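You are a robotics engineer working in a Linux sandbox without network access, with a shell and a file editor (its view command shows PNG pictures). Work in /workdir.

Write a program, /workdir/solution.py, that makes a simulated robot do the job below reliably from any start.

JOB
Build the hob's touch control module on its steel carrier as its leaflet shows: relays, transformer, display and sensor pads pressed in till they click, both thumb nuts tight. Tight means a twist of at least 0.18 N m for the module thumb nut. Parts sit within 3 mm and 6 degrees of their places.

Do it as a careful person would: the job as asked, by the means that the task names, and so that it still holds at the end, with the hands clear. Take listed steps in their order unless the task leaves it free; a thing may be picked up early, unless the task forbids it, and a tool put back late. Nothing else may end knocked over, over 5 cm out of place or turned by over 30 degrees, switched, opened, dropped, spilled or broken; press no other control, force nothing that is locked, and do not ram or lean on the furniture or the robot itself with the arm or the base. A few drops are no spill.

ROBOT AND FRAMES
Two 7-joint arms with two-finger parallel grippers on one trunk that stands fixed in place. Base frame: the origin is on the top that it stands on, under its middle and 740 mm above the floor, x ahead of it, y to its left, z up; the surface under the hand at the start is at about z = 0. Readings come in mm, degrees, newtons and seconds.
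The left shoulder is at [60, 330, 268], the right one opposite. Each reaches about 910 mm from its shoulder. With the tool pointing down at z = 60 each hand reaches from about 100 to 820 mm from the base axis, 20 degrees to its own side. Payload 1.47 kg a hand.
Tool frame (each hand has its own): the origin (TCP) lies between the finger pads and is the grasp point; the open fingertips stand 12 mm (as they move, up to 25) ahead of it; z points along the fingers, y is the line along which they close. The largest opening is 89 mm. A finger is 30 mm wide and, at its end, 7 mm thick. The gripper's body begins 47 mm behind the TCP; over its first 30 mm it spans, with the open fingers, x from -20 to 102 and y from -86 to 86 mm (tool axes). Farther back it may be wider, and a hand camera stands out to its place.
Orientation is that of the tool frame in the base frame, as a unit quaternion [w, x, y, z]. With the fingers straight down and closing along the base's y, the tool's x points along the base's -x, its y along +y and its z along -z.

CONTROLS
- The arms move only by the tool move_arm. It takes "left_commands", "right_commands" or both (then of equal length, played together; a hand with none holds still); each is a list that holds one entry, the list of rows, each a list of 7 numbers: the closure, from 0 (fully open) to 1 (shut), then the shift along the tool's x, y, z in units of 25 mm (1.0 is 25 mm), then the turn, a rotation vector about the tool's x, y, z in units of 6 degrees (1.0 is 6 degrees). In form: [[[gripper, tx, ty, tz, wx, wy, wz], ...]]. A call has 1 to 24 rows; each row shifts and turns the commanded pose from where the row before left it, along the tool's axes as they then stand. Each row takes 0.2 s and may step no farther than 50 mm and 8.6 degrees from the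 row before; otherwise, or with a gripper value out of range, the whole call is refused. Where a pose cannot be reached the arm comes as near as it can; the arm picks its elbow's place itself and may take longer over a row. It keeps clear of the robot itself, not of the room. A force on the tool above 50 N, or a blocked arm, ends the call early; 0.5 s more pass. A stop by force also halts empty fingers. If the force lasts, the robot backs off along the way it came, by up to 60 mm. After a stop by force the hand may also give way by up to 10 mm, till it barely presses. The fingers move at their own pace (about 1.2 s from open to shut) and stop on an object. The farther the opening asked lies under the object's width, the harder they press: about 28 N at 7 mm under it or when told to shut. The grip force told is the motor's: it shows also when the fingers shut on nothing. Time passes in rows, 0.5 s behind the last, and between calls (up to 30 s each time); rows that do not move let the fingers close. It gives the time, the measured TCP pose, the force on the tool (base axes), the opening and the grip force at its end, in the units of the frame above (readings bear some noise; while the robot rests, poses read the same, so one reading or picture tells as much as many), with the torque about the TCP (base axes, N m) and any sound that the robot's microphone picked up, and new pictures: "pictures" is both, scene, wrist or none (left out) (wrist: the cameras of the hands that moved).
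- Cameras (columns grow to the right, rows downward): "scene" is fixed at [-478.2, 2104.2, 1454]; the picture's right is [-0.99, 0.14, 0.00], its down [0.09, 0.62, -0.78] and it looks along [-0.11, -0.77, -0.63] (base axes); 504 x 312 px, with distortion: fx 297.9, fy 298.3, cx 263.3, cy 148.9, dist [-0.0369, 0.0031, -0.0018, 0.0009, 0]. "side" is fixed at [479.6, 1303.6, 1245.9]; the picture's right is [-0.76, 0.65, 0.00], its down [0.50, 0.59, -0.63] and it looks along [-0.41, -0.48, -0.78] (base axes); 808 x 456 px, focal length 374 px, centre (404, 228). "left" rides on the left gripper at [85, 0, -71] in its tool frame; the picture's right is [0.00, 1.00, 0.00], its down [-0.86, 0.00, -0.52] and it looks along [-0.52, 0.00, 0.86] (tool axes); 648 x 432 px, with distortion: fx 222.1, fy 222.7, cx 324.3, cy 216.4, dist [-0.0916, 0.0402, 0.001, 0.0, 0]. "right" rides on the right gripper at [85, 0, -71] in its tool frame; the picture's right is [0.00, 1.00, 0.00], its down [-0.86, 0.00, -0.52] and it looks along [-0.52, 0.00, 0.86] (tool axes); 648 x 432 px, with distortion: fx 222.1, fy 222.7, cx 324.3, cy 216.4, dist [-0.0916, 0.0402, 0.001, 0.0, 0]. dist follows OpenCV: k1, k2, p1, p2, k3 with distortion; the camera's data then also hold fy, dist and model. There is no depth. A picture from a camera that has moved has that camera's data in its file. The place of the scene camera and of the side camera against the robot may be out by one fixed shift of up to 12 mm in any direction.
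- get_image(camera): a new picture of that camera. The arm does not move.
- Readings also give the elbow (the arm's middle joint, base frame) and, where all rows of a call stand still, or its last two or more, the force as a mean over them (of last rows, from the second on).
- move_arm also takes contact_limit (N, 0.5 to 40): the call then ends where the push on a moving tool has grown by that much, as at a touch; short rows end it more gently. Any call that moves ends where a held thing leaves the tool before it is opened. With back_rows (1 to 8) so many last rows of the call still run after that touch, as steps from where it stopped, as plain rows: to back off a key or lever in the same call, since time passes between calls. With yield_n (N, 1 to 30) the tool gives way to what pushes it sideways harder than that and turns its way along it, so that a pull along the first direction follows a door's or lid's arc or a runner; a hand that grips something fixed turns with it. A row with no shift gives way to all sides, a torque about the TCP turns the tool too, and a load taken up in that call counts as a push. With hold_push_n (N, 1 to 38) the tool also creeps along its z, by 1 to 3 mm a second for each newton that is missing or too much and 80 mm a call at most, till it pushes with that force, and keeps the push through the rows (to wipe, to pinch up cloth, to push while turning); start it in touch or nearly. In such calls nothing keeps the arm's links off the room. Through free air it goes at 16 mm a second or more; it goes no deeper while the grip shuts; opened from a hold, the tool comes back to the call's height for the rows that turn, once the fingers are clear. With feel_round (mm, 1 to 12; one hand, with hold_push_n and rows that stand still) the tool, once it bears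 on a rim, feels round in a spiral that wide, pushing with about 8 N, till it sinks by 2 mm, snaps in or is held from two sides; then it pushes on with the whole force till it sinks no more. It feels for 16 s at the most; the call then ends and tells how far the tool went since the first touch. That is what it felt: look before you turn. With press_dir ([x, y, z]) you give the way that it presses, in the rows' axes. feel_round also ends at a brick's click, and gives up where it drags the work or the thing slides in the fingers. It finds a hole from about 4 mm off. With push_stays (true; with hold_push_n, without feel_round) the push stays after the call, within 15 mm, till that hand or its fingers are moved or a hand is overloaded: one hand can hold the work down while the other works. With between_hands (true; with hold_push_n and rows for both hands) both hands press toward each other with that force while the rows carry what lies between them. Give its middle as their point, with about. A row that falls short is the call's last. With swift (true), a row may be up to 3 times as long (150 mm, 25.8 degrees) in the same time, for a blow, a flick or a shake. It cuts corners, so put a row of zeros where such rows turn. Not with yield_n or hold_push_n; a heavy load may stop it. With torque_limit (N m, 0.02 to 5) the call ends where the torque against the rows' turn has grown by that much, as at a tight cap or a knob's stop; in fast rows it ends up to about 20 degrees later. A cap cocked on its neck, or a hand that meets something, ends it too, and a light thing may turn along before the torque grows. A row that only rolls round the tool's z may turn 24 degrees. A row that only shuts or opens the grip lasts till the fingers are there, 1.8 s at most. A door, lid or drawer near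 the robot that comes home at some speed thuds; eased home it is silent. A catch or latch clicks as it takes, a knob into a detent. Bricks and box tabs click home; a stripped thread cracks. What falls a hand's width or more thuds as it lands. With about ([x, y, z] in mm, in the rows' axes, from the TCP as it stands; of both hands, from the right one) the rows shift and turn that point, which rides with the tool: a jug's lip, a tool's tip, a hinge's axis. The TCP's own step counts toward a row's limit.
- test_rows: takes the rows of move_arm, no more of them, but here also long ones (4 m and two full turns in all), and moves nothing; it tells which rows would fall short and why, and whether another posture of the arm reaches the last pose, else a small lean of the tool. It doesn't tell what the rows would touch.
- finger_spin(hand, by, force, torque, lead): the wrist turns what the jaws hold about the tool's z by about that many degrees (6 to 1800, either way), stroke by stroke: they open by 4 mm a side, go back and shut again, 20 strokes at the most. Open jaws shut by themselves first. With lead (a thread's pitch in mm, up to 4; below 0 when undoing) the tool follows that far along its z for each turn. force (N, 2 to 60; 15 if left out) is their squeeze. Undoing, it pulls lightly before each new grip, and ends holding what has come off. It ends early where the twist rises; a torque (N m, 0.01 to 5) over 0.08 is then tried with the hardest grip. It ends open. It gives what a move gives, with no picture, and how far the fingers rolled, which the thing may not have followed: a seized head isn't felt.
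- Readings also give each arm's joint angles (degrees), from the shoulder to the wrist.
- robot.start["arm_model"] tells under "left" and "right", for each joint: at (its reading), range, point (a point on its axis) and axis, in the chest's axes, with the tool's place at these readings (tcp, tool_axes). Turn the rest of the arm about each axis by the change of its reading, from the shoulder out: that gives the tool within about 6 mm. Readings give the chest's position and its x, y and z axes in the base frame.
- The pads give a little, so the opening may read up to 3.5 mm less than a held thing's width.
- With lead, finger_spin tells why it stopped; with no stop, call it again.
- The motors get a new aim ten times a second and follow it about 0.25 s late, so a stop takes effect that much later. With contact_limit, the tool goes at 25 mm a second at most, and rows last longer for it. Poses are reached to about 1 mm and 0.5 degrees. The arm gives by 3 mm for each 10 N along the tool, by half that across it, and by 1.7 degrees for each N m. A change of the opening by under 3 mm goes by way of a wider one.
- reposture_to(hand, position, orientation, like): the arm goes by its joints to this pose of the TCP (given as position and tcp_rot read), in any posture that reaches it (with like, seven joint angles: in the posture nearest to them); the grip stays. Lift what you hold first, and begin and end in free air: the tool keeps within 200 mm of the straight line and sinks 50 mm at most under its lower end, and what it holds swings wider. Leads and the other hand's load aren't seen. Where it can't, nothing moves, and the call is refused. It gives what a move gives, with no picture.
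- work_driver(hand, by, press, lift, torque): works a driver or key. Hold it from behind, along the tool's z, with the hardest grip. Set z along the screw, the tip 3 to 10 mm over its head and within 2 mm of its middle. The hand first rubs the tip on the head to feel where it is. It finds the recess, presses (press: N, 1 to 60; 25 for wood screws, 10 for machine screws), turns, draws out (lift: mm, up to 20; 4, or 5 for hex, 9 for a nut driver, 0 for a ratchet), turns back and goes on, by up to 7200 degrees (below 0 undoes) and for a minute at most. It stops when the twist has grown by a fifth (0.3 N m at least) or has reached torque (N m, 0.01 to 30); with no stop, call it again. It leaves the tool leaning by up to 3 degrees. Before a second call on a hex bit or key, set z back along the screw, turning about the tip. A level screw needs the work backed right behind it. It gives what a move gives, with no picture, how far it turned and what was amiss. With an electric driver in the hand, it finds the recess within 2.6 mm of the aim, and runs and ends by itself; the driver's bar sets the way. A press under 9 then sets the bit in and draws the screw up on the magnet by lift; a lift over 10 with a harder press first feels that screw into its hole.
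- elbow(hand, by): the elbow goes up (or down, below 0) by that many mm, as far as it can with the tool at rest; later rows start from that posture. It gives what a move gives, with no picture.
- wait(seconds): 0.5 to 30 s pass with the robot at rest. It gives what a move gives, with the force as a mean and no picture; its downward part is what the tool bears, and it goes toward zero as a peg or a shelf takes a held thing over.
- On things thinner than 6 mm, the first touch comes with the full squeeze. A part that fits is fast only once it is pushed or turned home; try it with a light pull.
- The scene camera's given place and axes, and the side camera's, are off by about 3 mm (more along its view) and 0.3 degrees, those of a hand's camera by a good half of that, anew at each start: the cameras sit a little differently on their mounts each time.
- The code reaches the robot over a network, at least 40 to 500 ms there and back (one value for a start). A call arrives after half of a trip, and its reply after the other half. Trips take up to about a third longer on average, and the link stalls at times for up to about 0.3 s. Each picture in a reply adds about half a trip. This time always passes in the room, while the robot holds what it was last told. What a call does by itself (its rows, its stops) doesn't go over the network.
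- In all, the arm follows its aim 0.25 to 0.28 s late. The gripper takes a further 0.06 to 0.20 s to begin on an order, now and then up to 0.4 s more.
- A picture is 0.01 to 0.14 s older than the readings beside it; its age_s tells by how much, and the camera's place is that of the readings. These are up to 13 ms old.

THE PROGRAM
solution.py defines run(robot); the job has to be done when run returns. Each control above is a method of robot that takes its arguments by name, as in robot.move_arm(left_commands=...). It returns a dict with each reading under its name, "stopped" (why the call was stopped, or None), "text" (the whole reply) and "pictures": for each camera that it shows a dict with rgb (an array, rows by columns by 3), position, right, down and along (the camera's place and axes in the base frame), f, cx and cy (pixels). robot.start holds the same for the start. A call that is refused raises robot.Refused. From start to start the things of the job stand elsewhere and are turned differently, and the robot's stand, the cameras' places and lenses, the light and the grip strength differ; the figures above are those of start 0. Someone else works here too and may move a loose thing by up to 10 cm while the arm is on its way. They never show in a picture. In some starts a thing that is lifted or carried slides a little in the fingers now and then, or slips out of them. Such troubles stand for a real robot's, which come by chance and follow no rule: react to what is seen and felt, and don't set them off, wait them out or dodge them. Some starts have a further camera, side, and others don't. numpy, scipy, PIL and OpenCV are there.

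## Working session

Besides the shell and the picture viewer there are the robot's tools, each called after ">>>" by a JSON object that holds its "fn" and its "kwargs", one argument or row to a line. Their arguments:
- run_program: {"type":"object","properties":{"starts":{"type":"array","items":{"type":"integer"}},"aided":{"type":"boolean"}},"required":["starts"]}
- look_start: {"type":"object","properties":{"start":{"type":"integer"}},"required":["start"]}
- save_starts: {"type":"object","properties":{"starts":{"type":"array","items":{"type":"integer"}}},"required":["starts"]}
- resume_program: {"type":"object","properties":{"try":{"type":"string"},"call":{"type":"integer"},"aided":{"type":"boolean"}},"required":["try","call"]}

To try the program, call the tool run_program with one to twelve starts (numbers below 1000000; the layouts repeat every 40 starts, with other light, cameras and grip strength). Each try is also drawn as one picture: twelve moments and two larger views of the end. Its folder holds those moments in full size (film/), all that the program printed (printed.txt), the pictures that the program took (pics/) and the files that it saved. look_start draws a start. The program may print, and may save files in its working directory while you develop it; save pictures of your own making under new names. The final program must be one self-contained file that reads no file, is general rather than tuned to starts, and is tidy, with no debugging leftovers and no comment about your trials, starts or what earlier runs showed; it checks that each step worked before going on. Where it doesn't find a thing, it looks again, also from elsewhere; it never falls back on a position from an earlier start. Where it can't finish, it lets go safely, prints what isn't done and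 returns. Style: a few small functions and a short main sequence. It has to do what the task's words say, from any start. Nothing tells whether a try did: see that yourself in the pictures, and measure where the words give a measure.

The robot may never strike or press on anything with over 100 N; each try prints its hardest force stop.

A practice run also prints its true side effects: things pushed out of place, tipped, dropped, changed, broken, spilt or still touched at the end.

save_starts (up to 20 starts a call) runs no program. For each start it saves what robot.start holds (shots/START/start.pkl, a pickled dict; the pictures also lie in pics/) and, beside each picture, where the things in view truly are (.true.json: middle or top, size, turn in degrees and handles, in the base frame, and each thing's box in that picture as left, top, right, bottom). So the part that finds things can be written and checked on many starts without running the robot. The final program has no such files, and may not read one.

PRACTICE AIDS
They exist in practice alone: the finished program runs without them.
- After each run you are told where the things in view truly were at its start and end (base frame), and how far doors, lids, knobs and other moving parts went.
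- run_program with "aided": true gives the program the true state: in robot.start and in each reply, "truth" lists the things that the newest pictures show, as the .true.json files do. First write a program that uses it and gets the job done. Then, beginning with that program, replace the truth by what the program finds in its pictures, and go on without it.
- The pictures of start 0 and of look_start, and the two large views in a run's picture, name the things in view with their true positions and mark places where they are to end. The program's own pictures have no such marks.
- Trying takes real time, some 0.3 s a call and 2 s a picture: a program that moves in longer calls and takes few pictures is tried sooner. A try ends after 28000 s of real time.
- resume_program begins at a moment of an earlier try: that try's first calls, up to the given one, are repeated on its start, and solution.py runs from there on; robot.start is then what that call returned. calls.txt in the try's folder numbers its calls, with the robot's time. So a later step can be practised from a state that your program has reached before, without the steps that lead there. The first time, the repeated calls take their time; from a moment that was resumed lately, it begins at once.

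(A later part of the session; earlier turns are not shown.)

```bash
cd /workdir; cat src/c_arm.py; cat src/h_grip.py
```

```text
# ---------------------------------------------------------------- moving an arm

TRAVEL_HEIGHT, CARRYING_LEG = 92, 70
RESTS = {"left": (-80, 30, 0, 40, 0, 80, 0), "right": (80, -5, -70, 50, 0, 90, 0)}


def backed(tool, rise):
    """The pose drawn back by that height: in the plane of the fingers, and toward the side to which the hand leans."""
    way = UP - .6 * tool[:3, 2] * (1, 1, 0)
    way -= tool[:3, 1] * (way @ tool[:3, 1])
    return pose(rise * way / way[2]) @ tool


def above(tool, gap, load=()):
    """The pose drawn back till the hand and its load are at the height of travel."""
    lowest = apply(tool, [*hand_points(round(gap), 100), *load])[:, 2].min()
    return backed(tool, max(0, TRAVEL_HEIGHT + 6 - lowest))


class Arm:
    def __init__(self, cell, name):
        self.cell, self.name = cell, name
        self.chain = Chain(cell.robot.start, name)
        self.rest, self.aim, self.grip = np.array(RESTS[name], float), self.pose, 0.0
        self.held, self.source, self.clicked, self.parked, self.setbacks = None, None, False, False, 0
        self.mount, self.offsets = np.zeros(6), []

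    def read(self, key):
        return np.array(self.cell.reply[f"{self.name}_{key}"], float)

    @property
    def pose(self):
        return pose(self.read("position"), Rotation.from_quat(np.roll(self.read("tcp_rot"), -1)).as_matrix())

    @property
    def joints(self):
        return self.read("joint angles")

    @property
    def gap(self):
        return float(self.read("finger_gap"))

    @property
    def load(self):
        """The corners of what the hand holds, in the tool's frame."""
        return apply(self.held.pose, self.held.kind.corners) if self.held else np.zeros((0, 3))

    @property
    def extent(self):
        return np.vstack([self.load, (0, 0, fingertip(self.gap))])

    @property
    def other(self):
        return next(arm for arm in self.cell.arms if arm is not self)

    def rest_from(self, tool):
        """A posture out of the way, with the shoulder turned so that it leaves room for the other wrist at that pose."""
        rests = np.vstack([self.rest, RESTS[self.name] + np.outer((0, 15, 30, 45, 60), (-1, 0, 1, 0, 0, 0, 0))])
        middles, radii = self.chain.balls(rests, WIDEST)
        gaps = (norm(middles - apply(tool, (0, 0, -220)), axis=-1) - radii).min(1)
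        return rests[np.argmax(np.minimum(gaps, 130))]

    def clearance(self, postures, gap, other_posture):
        """How far the arm stays from the room and from the robot itself."""
        middles, radii = self.chain.balls(postures, gap)
        others = np.broadcast_to(self.other.chain.balls(other_posture[None], WIDEST)[0], middles.shape)

        def apart(mine, theirs, among):
            gaps = norm(middles[:, mine, None] - among[:, None, theirs], axis=-1) - radii[mine, None] - radii[theirs]
            return gaps.min((1, 2))

        room = np.minimum((self.cell.room.clearance(middles) - radii)[:, 6:].min(1) - 8,
                          (middles[..., 2] - radii)[:, 12:22].min(1) - 80)
        return room, np.minimum(apart(np.s_[12:], np.s_[:], others), apart(np.s_[20:], np.s_[:12], middles)) - 26

    def plan(self, gap, *tools):
        """Postures for the first pose from which the others can be reached too, with their costs, the best first.

        The robot refuses to touch itself, so the margin for that may shrink when a step has to be tried again.
        """
        postures, good = self.chain.inverse(tools[0], np.vstack([self.chain.guesses(tools[0]), self.joints]))
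        first = postures = (postures[good] + 180) % 360 - 180
        strain, rest = np.zeros(len(first)), self.other.rest_from(tools[-1])
        for tool in tools:
            if len(first) == 0:
                return []
            postures, reached = self.chain.inverse(tool, postures)
            (room, body), slack = self.clearance(postures, gap, rest), self.chain.slack(postures)
            elbow = self.chain.forward(postures)[2][:, 3, 2]
            strain = np.maximum(strain, np.maximum(0, 40 - room) / 10 + np.maximum(0, 20 - body) / 6
                                + np.maximum(0, 25 - slack) / 6 + (600 - elbow) / 100
                                + np.abs(postures[:, 4]) / 100 + np.abs(postures[:, 2]) / 200)
            good = reached & (room > 0) & (body > -2 * self.cell.retries) & (slack > 4)
            first, postures, strain = first[good], postures[good], strain[good]
        return sorted(zip(strain + np.abs(first - self.joints).sum(1) / 500, first), key=lambda plan: plan[0])

    def cost(self, gap, *tools):
        return min((cost for cost, _ in self.plan(gap, *tools)), default=np.inf)

    def margins(self, postures):
        """By how much the arm, the hand and its load keep clear of everything, each with its margin taken off."""
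        place, turn = self.chain.forward(postures)[:2]
        hand = place[:, None] + np.vstack([hand_points(round(self.gap), 100), self.extent]) @ turn.transpose(0, 2, 1)
        room, body = self.clearance(postures, self.gap, self.other.joints)
        columns = [norm((hand[:, -len(self.extent):] - arm.chain.base)[..., :2], axis=-1).min(1) for arm in self.cell.arms]
        return np.stack([room - 10, body - 4, self.cell.room.clearance(hand).min(1) - 20, np.minimum(*columns) - 70,
                         hand[..., 2].min(1) - TRAVEL_HEIGHT, place[:, 0] + 100, self.chain.slack(postures) - 3], 1)

    def level_ways(self, start, end):
        """Ways in short legs on which the tool neither rises nor swings, the straightest first."""
        places, turns = self.chain.forward(np.array([start, end]))[:2]
        count = int(max(norm(places[1] - places[0]) / CARRYING_LEG, np.abs(end - start).max() / 45)) + 2
        postures, tools = np.linspace(start, end, count), np.tile(np.eye(4), (count, 1, 1))
        turn = self.chain.forward(postures)[1]
        tools[:, :3, :3] = spin(np.degrees(np.cross(turn[..., 2], np.linspace(*turns[..., 2], count)))) @ turn
        for rise, bow in product((5, 20, 45), (0, 40, -40, 80, 130)):
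            tools[:, :3, 3] = np.linspace(*places, count) + np.outer(np.sin(np.linspace(0, np.pi, count)), (bow, 0, rise))
            way, reached = self.chain.inverse(tools, postures)
            if reached.all() and np.abs(np.diff(way, axis=0)).max() < 60:
                yield list(way)

    def detours(self, start, end, spare):
        """Ways by the joints: the direct one, then some by way of a random posture, then some bent round what is in the way."""
        def misses(stops):
            way = [start, *stops.reshape(-1, 7), end]
            return np.r_[np.minimum(spare(way, 8) - 8, 0).ravel(), np.diff(way, axis=0).ravel() / 50]

        chance = self.cell.chance
        yield [start, end]
        for spread in np.linspace(0, 40, 200):
            yield [start, start + (end - start) * chance.uniform(.2, .8) + chance.normal(size=7) * spread, end]
        for _ in range(6):
            noise = chance.normal(size=(150, 3, 7)) * chance.uniform(size=(150, 1, 1)) * (15, 10, 20, 10, 60, 30, 40)
            guess = min(start + np.outer((.1, .5, .9), end - start) + noise, key=lambda stops: norm(misses(stops)))
            yield [start, *least_squares(misses, guess.ravel(), max_nfev=20).x.reshape(-1, 7), end]

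    def ways(self, end):
        """Series of postures that lead to the given one through free air, the simplest first. A load is carried level."""
        def spare(way, count):
            return self.margins(np.vstack([np.linspace(a, b, count) for a, b in zip(way, way[1:])])) - least

        def is_free(way):
            return all(spare(way, count).min() >= 0 for count in (4, int(np.abs(np.diff(way, axis=0)).max() / 4) + 5))

        least = np.minimum(self.margins(np.array([self.joints, end])).min(0) - 2, 0)
        if self.held:
            yield from islice(filter(is_free, self.level_ways(self.joints, end)), 1)
        yield from filter(is_free, self.detours(self.joints, end, spare))

    def legs(self, start, end):
        """Cuts a move of the joints into legs on which the tool keeps near the straight line; short ones for a load."""
        places = self.chain.forward(np.linspace(start, end, 15))[0]
        bulge = norm(places - np.linspace(places[0], places[-1], 15), axis=1).max()
        too_long = self.held and norm(np.diff(places, axis=0), axis=1).sum() > 1.6 * CARRYING_LEG
        if bulge < 130 and places[:, 2].min() > min(places[0, 2], places[-1, 2]) - 30 and not too_long:
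            return [end]
        return self.legs(start, (start + end) / 2) + self.legs((start + end) / 2, end)

    def heed(self, reply, aim):
        """Takes in the reply to a call that was to end at that pose. Tells whether it got there without a stop."""
        self.cell.reply, stop = reply, reply["stopped"]
        self.aim, self.parked = self.pose if stop or aim is None else aim, False
        self.clicked |= "heard: snap" in reply["text"]
        if stop and "left the tool" in stop:
            self.held = None
            raise Trouble(f"a part has slipped out of the {self.name} hand")
        return not stop

    def reposture(self, posture):
        place, turn = (values[0] for values in self.chain.forward(posture[None])[:2])
        quaternion = np.roll(Rotation.from_matrix(turn).as_quat(), 1)
        if not self.heed(self.cell.robot.reposture_to(hand=self.name, position=place.tolist(), orientation=quaternion.tolist(),
                                                      like=posture.tolist()), pose(place, turn)):
            raise Trouble(f"the {self.name} arm was stopped on its way")

    def swing(self, posture):
        """Goes to a posture by the joints. Tells whether there was a way."""
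        for attempt in range(3):
            way = next(islice(self.ways(posture), attempt, None), None)
            try:
                for start, end in zip(way or (), (way or ())[1:]):
                    for leg in self.legs(start, end):
                        self.reposture(leg)
                return way is not None
            except self.cell.robot.Refused:
                continue
        return False

    def park(self, rest):
        if not (self.parked and (rest == self.rest).all() or self.swing(rest)):
            raise Trouble(f"the {self.name} arm found no way to its rest")
        self.parked, self.rest = True, rest

    def travel(self, tool, *then):
        """Goes to a pose in free air, in a posture that suits the poses that are to follow. Tells whether it could."""
        self.other.park(self.other.rest_from([tool, *then][-1]))
        tried = []
        for _, posture in self.plan(self.gap, tool, *then):
            if len(tried) < 4 and all(np.abs(posture - other).max() > 20 for other in tried):
                if self.swing(posture):
                    return True
                tried.append(posture)
        return False

    def approach(self, tool, *then):
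        """Goes to free air above a pose. Tells whether it could, and the pose is in reach from there."""
        if not self.travel(above(tool, self.gap, self.load), tool, *then):
            return False
        return "every row is in reach" in self.cell.robot.test_rows(**self.commands(self.rows(tool, 30)))["text"]

    def commands(self, rows):
        return {f"{self.name}_commands": [[[self.grip, *map(float, row)] for row in rows]]}

    def rows(self, tool, step):
        """Rows that lead straight to a pose."""
        shift, twist = tool[:3, 3] - self.aim[:3, 3], spin_vector(self.aim[:3, :3].T @ tool[:3, :3])
        count = min(int(max(norm(shift) / step, norm(twist) / 8)) + 1, 23)
        return [np.r_[(self.aim[:3, :3] @ spin(twist * row / count)).T @ shift / 25, twist / 6] / count
                for row in range(count)] + [np.zeros(6)]

    def play(self, rows, aim, **options):
        return self.heed(self.cell.robot.move_arm(**self.commands(rows), **options), aim)

    def move(self, tool, step=30, **options):
        """Goes straight to a pose. Tells whether it got there without a stop."""
        return self.play(self.rows(tool, step), tool, **options)

    def lower(self, by, limit):
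        """Goes straight down till it touches something. Tells whether it went all the way."""
        return self.move(raised(self.aim, -by), 4, contact_limit=limit)

    def settle(self, tool):
        """Goes to a pose nearby, and makes up for what the arm then lacks."""
        for _ in range(4):
            if np.abs(apply(tool, self.extent) - apply(self.pose, self.extent))[:, :2].max() < .35:
                return
            if not self.move(tool @ inv(self.pose) @ self.aim, 6, contact_limit=8):
                raise Trouble(f"the {self.name} hand met something")

    def jaws(self, gap):
        self.grip = float(np.clip(1 - gap / WIDEST, 0, 1))
        self.play([np.zeros(6)], self.aim)

    def press(self, force, **options):
        self.play(np.zeros((4, 6)), None, hold_push_n=force, **options)

    def lift(self):
        """Goes straight up, till the hand and its load are above everything on the table."""
        tool = above(self.aim, self.gap, self.load)
        return tool[2, 3] < self.aim[2, 3] + 2 or self.move(tool)

    def view(self):
        """The picture that came with the last reply."""
        picture = self.cell.reply["pictures"][self.name]
        given = pose(picture["position"], np.stack([picture[axis] for axis in ("right", "down", "along")], 1))
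        given[:3, :3] = Rotation.from_matrix(given[:3, :3]).as_matrix()
        self.offsets.append((given @ inv(CAMERA) - self.pose)[:3, 3])
        return View(picture, pose(-np.mean(self.offsets, 0)) @ given @ inv(CAMERA), self.gap, self.mount)

    def look(self):
        self.play([np.zeros(6)], self.aim, pictures="wrist")
        return self.view()


# ---------------------------------------------------------------- taking things up and standing them upright

OPENING, HOVER, UPRIGHT = 11, 34, 4
LEANS = (0, -6, -12, -20, -35, 10, 25, 35, 45, 52, 60)


def grip_pose(kind, yaw, lean, offset, depth):
    """The tool's pose in a part's frame. The middle of its waist lies that far aside and that deep between the fingers."""
    return pose((0, 0, np.mean(kind.waist)), pointing_down(yaw, lean)) @ pose((-offset, 0, depth - fingertip(kind.widths[yaw])))


class Clearance:
    """Tells how well the open hand fits among the things on the table."""

    def __init__(self, cell, without):
        self.room, self.tight, self.wide = cell.room, cell.relief(2, without), cell.relief(7, without)

    def cost(self, tool, width):
        if self.tight.clearance(apply(tool, hand_points(width + OPENING, 15))) < 0:
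            return np.inf
        hand = apply(tool, hand_points(width + OPENING, 4))
        way = np.vstack([apply(backed(tool, rise), hand_points(width + OPENING, 15)) for rise in (0, 30, 60, 90)])
        if self.tight.clearance(hand) < .5 or (room := self.room.clearance(way).min()) < 4:
            return np.inf
        return 2 * (self.wide.clearance(hand) < 0) + max(0, 12 - room)


def seat_poses(cell, arm, part, seat, grip, width):
    """Ways to bring a part held so to its seat, the best first: (cost, the tool's poses through a stroke that turns it)."""
    kind, clearance, load, options = part.kind, Clearance(cell, part), apply(inv(grip), part.kind.corners), []
    for stroke in (90, 60, 45, 30) if kind is NUT else (0,):
        for turn in kind.turns:
            tools = [cell.origin @ seat @ flat(0, 0, 0, turn - roll) @ grip for roll in np.unique(np.linspace(0, stroke, 4))]
            cost = max(clearance.cost(tool, width) for tool in tools) + 3 * (kind is RELAY and turn > 0) - stroke / 10
            if cost < np.inf and (reach := arm.cost(width + OPENING, above(tools[0], width, load), *tools)) < np.inf:
                options.append((cost + reach, tools))
        if options:
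            break
    return sorted(options, key=lambda option: option[0])


def take_for_seat(cell, part, seat, hold):
    """Takes a part so that it can be fitted. Gives the arm, or None if there is no such grip."""
    kind, clearance, options, seating = part.kind, Clearance(cell, part), [], {}
    for (yaw, width), arm in product(kind.widths.items(), cell.arms):
        grip, key = grip_pose(kind, yaw, 0, *hold), (arm, 0 if kind.is_round else yaw)
        cost = clearance.cost(part.pose @ grip, width) + 2 * (width != kind.widths[0])
        if cost < np.inf and key not in seating:
            seating[key] = min((extra for extra, _ in seat_poses(cell, arm, part, seat, grip, width)), default=np.inf)
        if cost + seating.get(key, 0) < np.inf:
            reach = arm.cost(width + OPENING, backed(part.pose @ grip, 80), part.pose @ grip)
            options.append((cost + seating[key] + reach + arm.parked + 3 * arm.setbacks, arm, grip, width))
    for cost, arm, grip, width in sorted(options, key=lambda option: option[0])[:6]:
        if cost < np.inf and take(cell, arm, part, grip, width):
            return arm
    return None


def take(cell, arm, part, grip, width):
    """Picks a part up, after a last look at it. Tells whether the arm could get there."""
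    arm.jaws(width + OPENING)
    if not arm.approach(part.pose @ grip):
        return False
    if not arm.move(backed(part.pose @ grip, HOVER), 25, contact_limit=10):
        raise Trouble(f"something stands in the way to the {part.kind.name}")
    yaw_slack = 0 if part.kind.is_round and tilt_of(part.pose) < UPRIGHT else 3
    part.pose, share = fit([arm.look()], part.pose, part.kind.outlines, (2, 2, 0, 0, 0, yaw_slack), blockers=cell.neighbours(part))
    if share < .35:
        raise Trouble(f"the {part.kind.name} is no longer where it was")
    tool = part.pose @ grip
    cell.untouched = [place for place in cell.untouched if norm(place - part.middle) > 15]
    arm.settle(backed(tool, HOVER))
    if not arm.move(tool @ inv(backed(tool, HOVER)) @ arm.aim, 5, contact_limit=5) and arm.pose[2, 3] > tool[2, 3] + 2:
        raise Trouble(f"the fingers met something at the {part.kind.name}")
    arm.jaws(0)
    if not width - 5 < arm.gap < width + 3:
        raise Trouble(f"the {part.kind.name} was missed")
    view, place = arm.look(), inv(arm.pose) @ part.pose
    place = pose((0, -apply(place, part.kind.middle)[1], 0)) @ place
    place = fit([view], view.tool @ place, part.kind.outlines, (1.5, 1.5, 0, 0, 0, yaw_slack), blockers=cell.neighbours(part))[0]
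    arm.held, arm.source = Thing(part.kind, inv(view.tool) @ place), arm.pose
    cell.forget(part)
    if not (arm.move(backed(arm.aim, HOVER), 12) and arm.lift()):
        raise Trouble(f"the {part.kind.name} did not come up")
    return True


def let_go(arm):
    """Opens the hand, draws it up, and gives what it held."""
    thing = Thing(arm.held.kind, arm.pose @ arm.held.pose)
    arm.jaws(arm.gap + OPENING)
    arm.held = None
    arm.move(backed(arm.aim, HOVER), 15)
    arm.lift()
    return thing


def set_down(cell, arm, tool):
    """Lays down what the hand holds, from above that pose."""
    if not arm.move(raised(tool, 12), 25, contact_limit=8):
        raise Trouble(f"there is no room for the {arm.held.kind.name}")
    arm.lower(15, 2)
    thing = let_go(arm)
    if thing.kind in BOARDS:
        cell.plates[thing.kind] = thing
    else:
        cell.parts.append(thing)
    return thing


def handlings(part):
    """Ways to grip a part and to lay it down nearer to upright: (cost, grip, width, the tool's pose at the origin)."""
    kind = part.kind
    waist = np.outer(np.linspace(*kind.waist, 21), UP)
    for twin, (yaw, width) in product(kind.twins[:1] if kind.mark else kind.twins, kind.widths.items()):
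        frame = part.turned(twin).pose
        ahead, aside, up = spin((0, 0, -yaw)) @ frame[2, :3]
        shifts = (0, -12, 12) if kind is DISPLAY and width < 20 else (0,)
        for lean, shift, offset, depth in product(LEANS, shifts, (0, -5, 5, -10, 10), (6, 4, 2.5, 0)):
            relative = (np.degrees(np.arctan2(ahead, up)) + lean + 90) % 360 - 90
            grip = grip_pose(kind, yaw, relative, offset, depth)
            across, _, along = apply(inv(grip), waist).T
            held = ((np.abs(across) < 14) & (along < fingertip(width) - 1.9)).mean() * np.ptp(kind.waist)
            grip = pose((shift, 0, 0)) @ grip
            for most, goal in product((60, 68, 76), (-90, 0, 90, 180, 270)):
                release = np.clip(relative - goal, min(lean, -20), most)
                rest = abs(relative - goal - release)
                if abs(aside) < .5 and held > 1.5 and rest < (14 if kind is SPACER else 24) and (most == 60 or release > most - 8):
                    tool = pose(turn=pointing_down(0, release))
                    corners = apply(tool @ inv(grip), kind.corners)
                    drop = max(0, corners[:, 2].min() - apply(tool, hand_points(width + OPENING, 100))[:, 2].min())
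                    if drop < 3:
                        cost = (rest / 6 + 9 - 9 * np.cos(np.radians(goal)) + abs(lean) / 25 + 15 / held + 4 / (depth + 1) + abs(offset) / 8
                                + abs(shift) / 8 + abs(aside) * 5 + drop)
                        yield cost, inv(part.pose) @ frame @ grip, width, pose(
                            (*-corners.mean(0)[:2], drop - corners[:, 2].min())) @ tool


def endwise_handlings(part):
    """Ways to grip a lying part by its two ends and to lay it down as it lay, as those above."""
    axis, length = part.pose[:3, 2], round(np.ptp(part.kind.corners[:, 2]))
    height = part.middle[2] - apply(part.pose, part.kind.corners)[:, 2].min()
    for side, lean, depth in product((-90, 90), LEANS[:7], (4, 1)) if abs(axis[2]) < .2 else ():
        tool = pose(turn=pointing_down(np.degrees(np.arctan2(axis[1], axis[0])) + side, lean)) @ pose((0, 0, depth - fingertip(length)))
        yield 35 + abs(lean) / 25 - depth, inv(part.pose) @ pose(part.middle) @ tool, length, raised(tool, height)


def level_handlings(board):
    """Ways to grip a board somewhere along its edges and to lay it down level, as those above."""
    for (yaw, width), offset in product(board.kind.widths.items(), range(-100, 101, 20)):
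        grip = grip_pose(board.kind, yaw, 0, offset, 3.4)
        yield abs(offset) / 15, grip, width, flat(0, 0, 0, -yaw) @ grip


def free_frames(cell, part, footprint):
    """Level places on the table, in no order, with room all round that footprint."""
    relief, frames = cell.relief(9, part), []
    spots = cell.chance.uniform((160, cell.room.wall + 130, 0), (cell.room.front - 70, 260, 0), (2000, 3))
    around = relief.under(spots[:, None] + np.vstack([drum(size, 0) for size in (0, 25, 50, 70)]))
    spots[:, 2] = around[:, 0]
    spots = spots[(np.ptp(around, axis=1) == 0) & (around[:, 0] <= (CARRIER_TOP if part.kind in BOARDS else MAT_TOP))
                  & np.all([norm(spots - arm.chain.base, axis=1) > 205 for arm in cell.arms], 0)]
    relief = cell.relief(18, part)
    for turn in (flat(0, 0, 0, yaw) for yaw in ANY_TURN):
        points = spots[:, None] + apply(turn, footprint)
        frames += [pose(spot) @ turn for spot in spots[(relief.clearance(points) > -.5) & (cell.room.clearance(points).min(1) > 20)]]
    return cell.chance.permutation(frames)


def free_places(cell, arm, part, grip, width, tool):
    """The tool's pose, taken to free places; first those that suit both arms and leave room round the module."""
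    relief, hand, options = cell.relief(9, part), apply(tool, hand_points(width + OPENING, 8)), []
    for frame in free_frames(cell, part, apply(tool @ inv(grip), skin(part.kind.corners, 15)) * (1, 1, 0)):
        points = apply(frame, hand)
        if relief.clearance(points) > -.5 and cell.room.clearance(points).min() > 20:
            if (cost := arm.cost(width + OPENING, backed(frame @ tool, 95), frame @ tool)) < np.inf:
                cost += min(9, *(arm.other.cost(width, frame @ pose((0, 0, 25), pointing_down(turn))) for turn in (0, 180))) / 2
                cost += max(0, 100 - (np.abs(apply(inv(cell.origin), frame[:3, 3])[:2]) - CARRIER.corners.max(0)[:2]).max()) / 40
            options.append((cost, frame @ tool))
            if len(options) > 150 or sum(cost < np.inf for cost, _ in options) > 11:
                break
    return [tool for cost, tool in sorted(options, key=lambda option: option[0]) if cost < np.inf]


def reachable_handlings(cell, part):
    """The handlings for which there is room and reach, three at most for each way of holding the hand."""
    def crowding(grip):
        return max(0, *(130 - norm(((part.pose @ grip)[:3, 3] - arm.chain.base)[:2]) for arm in cell.arms)) / 4

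    clearance, tried = Clearance(cell, part), Counter()
    every, most = (level_handlings(part), np.inf) if part.kind in BOARDS else ([*handlings(part), *endwise_handlings(part)], 3)
    for cost, grip, width, release in sorted(every, key=lambda handling: handling[0] + crowding(handling[1])):
        tool = part.pose @ grip
        way = tuple(np.round(tool[:3, :3].ravel(), 2))
        if tried[way] < most and (extra := clearance.cost(tool, width)) < np.inf:
            tried[way] += 1
            for arm in cell.arms:
                if (reach := arm.cost(width + OPENING, backed(tool, 90), tool)) < np.inf:
                    yield cost + crowding(grip) + extra + reach / 2, arm, grip, width, release


def stand_in_the_open(cell, part):
    """Moves a part to a free place and turns it upright, or at least nearer to it. Gives the part; None if it cannot."""
    options = reachable_handlings(cell, part)
    for _ in range(4):
        for _, arm, grip, width, release in sorted(islice(options, 8), key=lambda option: option[0])[:5]:
            places = free_places(cell, arm, part, grip, width, release)
            if places and take(cell, arm, part, grip, width):
                for tool in places:
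                    if arm.approach(tool):
                        return set_down(cell, arm, tool)
                raise Trouble(f"no free place for the {part.kind.name} is in reach")
    return None
```

```bash
cd /workdir; cat src/d_view.py; cat src/e_kinds.py
```

```text
# ---------------------------------------------------------------- pictures and outlines

WOOD, WIDE_SEARCH = (-.42, .03, -.7), (7, 4, 2.5, 1.5, 1.5)


@lru_cache
def mounted_camera(*mount):
    return CAMERA @ pose(mount[:3], spin(mount[3:]))


def opened(mask, size):
    kernel = np.ones((size, size), np.uint8)
    return cv2.dilate(cv2.erode(mask.astype(np.uint8), kernel), kernel, anchor=((size - 1) // 2,) * 2) > 0


def is_wood(blue, green, light):
    return (-.4 < blue) & (blue < .17) & (np.abs(green) < .12)


def is_mat(blue, green, light):
    return (.62 < blue) & (blue < .92) & (np.abs(green) < .06)


def is_blue(blue, green, light):
    return (blue > .92) | (blue > .5) & (green < -.07)


def is_yellow(blue, green, light):
    return (blue < -.4) & (green > .15)


def is_grey(blue, green, light):
    return (blue < .7) & (green < .15)


def is_black(blue, green, light):
    return (np.abs(blue - .4) < .2) & (np.abs(green) < .12) & (light < -.4)


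def is_brown(blue, green, light):
    return (blue < -.25) & (0.02 < green) & (green < .2)


def is_green(blue, green, light):
    return (blue > .35) & (green > .2)


def is_not_blue(blue, green, light):
    return blue < .8


def hidden(eye, frame, solids, points, grow):
    """Which points lie behind the boxes that bound the given solids."""
    eye = apply(inv(frame), eye)
    sight = apply(inv(frame), points) - eye + 1e-9
    behind = np.zeros(len(points), bool)
    for solid in solids:
        low, high = (solid.min(0) - grow - eye) / sight, (solid.max(0) + grow - eye) / sight
        enter, leave = np.minimum(low, high).max(1), np.maximum(low, high).min(1)
        behind |= (enter < leave) & (enter < .998) & (leave > 0)
    return behind


class View:
    """A picture from a hand's camera. The mount, a correction of the camera's place, is shared with the arm."""

    def __init__(self, picture, tool, gap, mount):
        self.image, self.tool, self.gap, self.mount = picture["rgb"].astype(np.float32), tool, gap, mount
        self.matrix = np.array([[picture["f"], 0, picture["cx"] - .5], [0, picture["fy"], picture["cy"] - .5], [0, 0, 1]])
        self.distortion = np.array(picture["dist"], float)

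    @cached_property
    def tones(self):
        """How much bluer, greener and lighter than the table's wood each pixel is, as logarithms."""
        colours = np.log(cv2.GaussianBlur(self.image, (0, 0), .6) + 4)
        white = np.median(colours[405:, 260:390], (0, 1))
        red, green, blue = np.moveaxis(colours - white, -1, 0)
        tones = np.stack([blue - red, green - (red + blue) / 2, (red + green + blue) / 3], -1)
        wood = tones[(np.abs(tones - WOOD) < (.22, .08, 1.2)).all(-1)]
        return tones - np.median(np.vstack([wood, [WOOD] * 500]), 0).astype(np.float32)

    @cached_property
    def foreground(self):
        """What is neither wood nor mat."""
        return opened(~opened(self.where(is_wood), 3) & ~opened(self.where(is_mat), 3), 4)

    @cached_property
    def black(self):
        """What is far darker than its surroundings."""
        light = np.clip(128 + 40 * self.tones[..., 2], 0, 255).astype(np.uint8)
        return opened(light < cv2.medianBlur(light, 101) - 36.0, 5)

    @cached_property
    def ground(self):
        """Where each pixel's ray meets the table's plane."""
        rays = self.rays(np.stack(np.meshgrid(np.arange(1.5, 648, 4), np.arange(1.5, 432, 4)), -1)).reshape(108, 162, 3)
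        return cv2.resize(self.eye + rays * self.eye[2] / np.maximum(-rays[..., 2:], 1e-3), (648, 432))

    @cached_property
    def clear(self):
        """Which pixels the gripper leaves free."""
        frame = np.zeros(self.image.shape[:2], bool)
        frame[2:372, 2:-2] = True
        return frame & ~self.covered(self.tool, [skin(solid, 12) for solid in finger_solids(self.gap)], 0)

    def where(self, test):
        return test(*np.moveaxis(self.tones, -1, 0))

    def covered(self, frame, solids, grow):
        """The pixels on which the solids show."""
        mask = np.zeros(self.image.shape[:2], np.uint8)
        for solid in solids:
            cv2.fillConvexPoly(mask, cv2.convexHull(np.round(self.project(apply(frame, solid))).astype(np.int32)), 1)
        return cv2.dilate(mask, np.ones((2 * grow + 1,) * 2)) > 0

    def pick(self, image, points):
        """The image's values where the points show; zero outside it."""
        pixels = self.project(points).astype(np.float32)
        return cv2.remap(image.astype(np.float32), pixels[..., 0], pixels[..., 1], cv2.INTER_LINEAR)

    @property
    def camera(self):
        return self.tool @ mounted_camera(*self.mount)

    @property
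    def eye(self):
        return self.camera[:3, 3]

    def project(self, points):
        seen = apply(inv(self.camera), points)
        xy = seen[..., :2] / np.maximum(seen[..., 2:], 1)
        r2 = np.minimum((xy ** 2).sum(-1, keepdims=True), 9)
        k1, k2, p1, p2, k3 = self.distortion
        xy = xy * (1 + r2 * (k1 + r2 * (k2 + r2 * k3)) + 2 * (xy @ [p2, p1])[..., None]) + r2 * [p2, p1]
        return xy * np.diag(self.matrix)[:2] + self.matrix[:2, 2]

    def rays(self, pixels):
        pixels = np.array(pixels, float).reshape(-1, 1, 2)
        xy = cv2.undistortPointsIter(pixels, self.matrix, self.distortion, None, None, (3, 40, 1e-6))[:, 0]
        return np.c_[xy, np.ones(len(xy))] @ self.camera[:3, :3].T

    def sample(self, pixels, image=None):
        pixels = pixels.astype(np.float32)
        return cv2.remap(self.image if image is None else image, pixels[..., 0], pixels[..., 1],
                         cv2.INTER_CUBIC, borderMode=cv2.BORDER_REPLICATE)

    def shows(self, points):
        pixels = self.project(points)
        inside = (pixels > 4).all(1) & (pixels < (643, 372)).all(1)
        return inside & ~hidden(self.eye, self.tool, finger_solids(self.gap), points, 1.5)

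    def outline(self, frame, solids, blockers=()):
        """Points along the visible outlines of the solids, in their frame, and the normals there in the picture."""
        rims = [solid[cv2.convexHull(self.project(apply(frame, solid)).astype(np.float32), returnPoints=False)[:, 0]]
                for solid in solids]
        starts, ways = np.vstack(rims), np.vstack([np.roll(rim, -1, 0) - rim for rim in rims])
        along = self.project(apply(frame, starts + ways)) - self.project(apply(frame, starts))
        lengths = norm(along, axis=1)
        counts = np.clip(lengths / 3, lengths > .8, 25).astype(int)
        sides = np.repeat(np.arange(len(counts)), counts)
        shares = (np.arange(len(sides)) - (np.cumsum(counts) - counts)[sides] + .5) / counts[sides]
        points = starts[sides] + shares[:, None] * ways[sides]
        places, owners = apply(frame, points), np.repeat(np.arange(len(rims)), [len(rim) for rim in rims])[sides]
        seen = self.shows(places)
        for index, solid in enumerate(solids):
            if np.ptp(solid, axis=0).all():
                seen &= ~hidden(self.eye, frame, [solid], places, -.1) | (owners == index)
        for thing in blockers:
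            seen &= ~hidden(self.eye, thing.pose, thing.solids, places, .5)
        return points[seen], (along[sides, ::-1] * (1, -1) / lengths[sides, None])[seen]

    def edges(self, pixels, normals, reach):
        """The nearest strong edge across each pixel, and whether there is one."""
        steps = np.arange(-reach - 1, reach + 1.01, .25)
        colours = self.sample(pixels[:, None] + steps[:, None] * normals[:, None])
        slopes, steps = norm(colours[:, 4:] - colours[:, :-4], axis=2), steps[3:-3]
        peaks = (slopes[:, 1:-1] >= slopes[:, :-2]) & (slopes[:, 1:-1] > slopes[:, 2:])
        best = np.argmax(peaks * slopes[:, 1:-1] * np.exp(-.5 * (steps / reach) ** 2), 1)
        before, top, after = (slopes[np.arange(len(best)), best + k] for k in range(3))
        finer = np.clip((before - after) / np.minimum(2 * (before - 2 * top + after), -1e-6), -1, 1)
        return pixels + (steps[best] + finer / 4)[:, None] * normals, peaks.any(1) & (top > 5)


def fit(views, frame, solids, slack, reaches=(4, 2.5, 1.5, 1.5), axes=np.eye(3), blockers=(), calibrate=False):
    """Moves the solids' outlines onto the edges in the views. Gives the pose and the share of outline that fits.

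    The slack says how far the pose may be off along and about the axes. With calibrate, the mount is fitted too.
    """
    mount, values = views[0].mount.copy(), np.zeros(12 if calibrate else 6)

    def moved(values):
        if calibrate:
            views[0].mount[:] = mount + values[6:] * (2, 2, 3, .25, .25, .25)
        change = values[:6] * slack
        return pose(frame[:3, 3] + axes @ change[:3], spin(axes @ change[3:]) @ frame[:3, :3])

    def misses(values):
        now = moved(values)
        return np.concatenate([((view.project(apply(now, points)) - edges) * normals).sum(1)
                               for view, points, edges, normals in matches])

    for reach in reaches:
        now, matches, total = moved(values), [], 0
        for view in views:
            points, normals = view.outline(now, solids, blockers)
            if len(points):
                edges, found = view.edges(view.project(apply(now, points)), normals, reach)
                matches.append((view, points[found], edges[found], normals[found]))
                total += len(points)
        if total < 12:
            return moved(0 * values), 0.0
        errors, step = misses(values), 0 * values
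        slopes = np.stack([(misses(values + .01 * unit) - errors) / .01 for unit in np.eye(len(values))])
        for _ in range(8):
            weighted = slopes / (1 + ((errors + step @ slopes) / (.2 * reach + .1)) ** 2)
            step = -np.linalg.solve(weighted @ slopes.T + np.eye(len(values)), weighted @ errors + values)
        values = values + step
    return moved(values), np.exp(-.5 * (misses(values) / .5) ** 2).sum() / total
# ---------------------------------------------------------------- the things of the job

@dataclass(eq=False)
class Kind:
    """A kind of thing. Its frame lies in the middle of its underside.

    solids, lines: its convex pieces, and flat outlines that show on them
    colour:        the test that its pixels pass
    twins:         the turns that leave its shape as it is
    mark:          (face, reader) for what tells the twins apart; the reader gives 1 or more where it is plain
    widths:        its width between the fingers, for each yaw of the tool at which it can be held
    waist:         the heights between which the fingers may hold it
    turns:         the yaws with which it fits its seat
    holds:         how far aside and how deep the middle of its waist may lie between the fingers when it is fitted
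    """
    name: str
    solids: list
    lines: tuple = ()
    colour: callable = is_not_blue
    twins: tuple = ((0, 0, 0),)
    mark: tuple = ()
    widths: dict = None
    waist: tuple = ()
    turns: tuple = (0,)
    holds: tuple = ((0, 4),)

    @property
    def is_round(self):
        return len(self.turns) > 2

    @cached_property
    def corners(self):
        return np.vstack(self.solids)

    @cached_property
    def middle(self):
        return (self.corners.min(0) + self.corners.max(0)) / 2

    @cached_property
    def outlines(self):
        return [*self.solids, *self.lines]


@dataclass(eq=False)
class Thing:
    kind: Kind
    pose: np.ndarray

    @property
    def solids(self):
        return self.kind.solids

    @property
    def middle(self):
        return apply(self.pose, self.kind.middle)

    def turned(self, vector):
        middle = self.kind.middle
        return Thing(self.kind, self.pose @ pose(middle, spin(vector)) @ pose(-middle))


def faces(solid):
    return [solid[solid[:, axis] == bound[axis]] for axis in range(3) for bound in (solid.min(0), solid.max(0))]


def rings(widths, heights, xs=(0,)):
    return [drum(width, 0, (x, 0, height)) for width in widths for height in heights for x in xs]


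def read_label(tones):
    """The relay's rating is printed in white, above its middle."""
    above, on, below = (tones([(x, -10.7, z) for x in range(-5, 6)])[:, 0].mean() for z in (17.5, 14, 10))
    return ((above + below) / 2 - on) / .15


def read_hole(tones):
    """The pad has a hole in its underside."""
    return (tones(drum(9, 0))[:, 2].min() - tones(drum(1.2, 0))[:, 2].mean()) / .15


def read_digits(tones):
    return -tones([(x, y, 14) for x in range(-15, 16, 2) for y in (-3, 0, 3)])[:, 1].mean() / .1


def read_coil(tones):
    return (tones([(0, -9, 20.4), (0, 9, 20.4)])[:, 1].mean() - tones([(-10, 0, 24), (10, 0, 24)])[:, 1].mean()) / .3


def read_terminal(tones):
    return -tones([(x, -40, 24) for x in range(-100, -39, 3)])[:, 0].mean() / .3


def read_pegs(tones):
    return (.7 - tones([(-90, 80, 20), (-30, 80, 20)])[:, 0].max()) / .2


HALF_TURN, BOX_TURNS = ((0, 0, 0), (0, 0, 180)), ((0, 0, 0), (0, 0, 180), (180, 0, 0), (0, 180, 0))
STUDS, RELAY_PLACES, PAD_PLACES = (-104, 104), (-75, -45, -15, 15), (-70, -35, 70)
ALL_ROUND, ANY_TURN, EDGE_HOLDS = range(0, 360, 30), range(0, 360, 15), tuple(product((0, -40, 40), (7.5, 3.4)))

RELAY = Kind("relay", [box((15.4, 21.4, 20))], faces(box((15.4, 21.4, 20))), is_blue, BOX_TURNS, ((0, -1, 0), read_label),
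             {0: 22, 180: 22, 90: 16, 270: 16}, (0, 20), (0, 180))
TRANSFORMER = Kind("transformer", [box((31.5, 27.5, 6)), box((31.5, 10.3, 18), (0, 0, 6)), box((18, 25.2, 12), (0, 0, 8.4))],
                   [box((31.5, 10.3, 0), (0, 0, 24))], mark=(UP, read_coil),
                   widths={0: 26, 180: 26, 90: 32, 270: 32}, waist=(8, 20), turns=(0, 180))
SPACER = Kind("spacer", [drum(15, 30)], rings((6.6, 15), (0, 30)), is_grey, BOX_TURNS[::2], (),
              dict.fromkeys(ALL_ROUND, 15), (0, 30), ANY_TURN)
NUT = Kind("thumb nut", [drum(26.3, 9, (0, 0, 5)), drum(12.5, 5)], rings([6.4], (0, 14)) + rings([26.3], (5, 14)), is_yellow,
           widths=dict.fromkeys(ALL_ROUND, 26), waist=(5, 14), turns=ANY_TURN)
DISPLAY = Kind("display", [box((40, 18, 14))], [box((37, 15, 0), (0, 0, 14)), *faces(box((40, 18, 14)))[:4]], is_grey,
               BOX_TURNS[::2], (UP, read_digits), {0: 18, 180: 18, 90: 40, 270: 40}, (4, 14), (0, 180))
PAD = Kind("sensor pad", [drum(15.6, 15)], rings([15.6], (0, 15)), is_grey, BOX_TURNS[::2], ((0, 0, -1), read_hole),
           dict.fromkeys(ALL_ROUND, 16), (0, 15), ANY_TURN)

CARRIER = Kind("carrier", [box((249.5, 67.3, 3), (0, 0, 12)), box((269, 89.5, 12)), box((69.5, 12, 12), (-70, -38, 12)),
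                           *(drum(5.8, 59, (x, 0, 15)) for x in STUDS)], (), is_black, HALF_TURN, (UP, read_terminal))
POWER_BOARD = Kind("power board", [box((240, 56, 3)), box((36.6, 32.6, 4), (60, 0, 3)),
                                   *(box((20.6, 26.6, 4), (x, 0, 3)) for x in RELAY_PLACES)],
                   rings([15], [3], STUDS), is_brown, HALF_TURN, (), {0: 56, 180: 56}, (0, 3), (0,), EDGE_HOLDS)
TOUCH_BOARD = Kind("touch board", [box((240, 56, 3)), box((44.6, 22.6, 4), (18, 0, 3)),
                                   *(drum(3, 7, (x, 0, 3)) for x in PAD_PLACES)],
                   rings([15], [3], STUDS) + rings([21], [3], PAD_PLACES), is_green, HALF_TURN, (), {0: 56, 180: 56}, (0, 3), (0,), EDGE_HOLDS)
MAT = Kind("mat", [box((238, 218, 1), (0, 0, 8)), box((250, 230, 8)), *(drum(5, 12, (x, 80, 9)) for x in (-90, -30))],
           (), is_mat, HALF_TURN, (UP, read_pegs))
RACK = Kind("rack", [box((290, 245, 12)), *(box((16, 200, 12), (x, 0, 12)) for x in (-60, 60))])
COLUMN = Kind("column", [drum(128, 14), drum(92, 200)])
FOOT = Kind("foot of the trunk", [drum(102, 60), drum(84, 95)])
OVERHANG = Kind("plate on the trunk", [box((135, 56, 22), (8, 0, 86))])
MAT_TOP, CARRIER_TOP, RACK_TOP = 9, 15, 24
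BOARDS, CLICKING = (POWER_BOARD, TOUCH_BOARD), (RELAY, TRANSFORMER, DISPLAY, PAD)
```

```bash
cd /workdir; ls runs | tail -15; grep -n -A6 -E "^(96[0-9]|97[0-2]) " runs/045_start4/log.txt | cut -c1-900 | head -70
```

```text
043_start7
043_start9
044_start10
045_start10
045_start11
045_start12
045_start15
045_start17
045_start19
045_start20
045_start29
045_start4
045_start6
045_start7
045_start9
```

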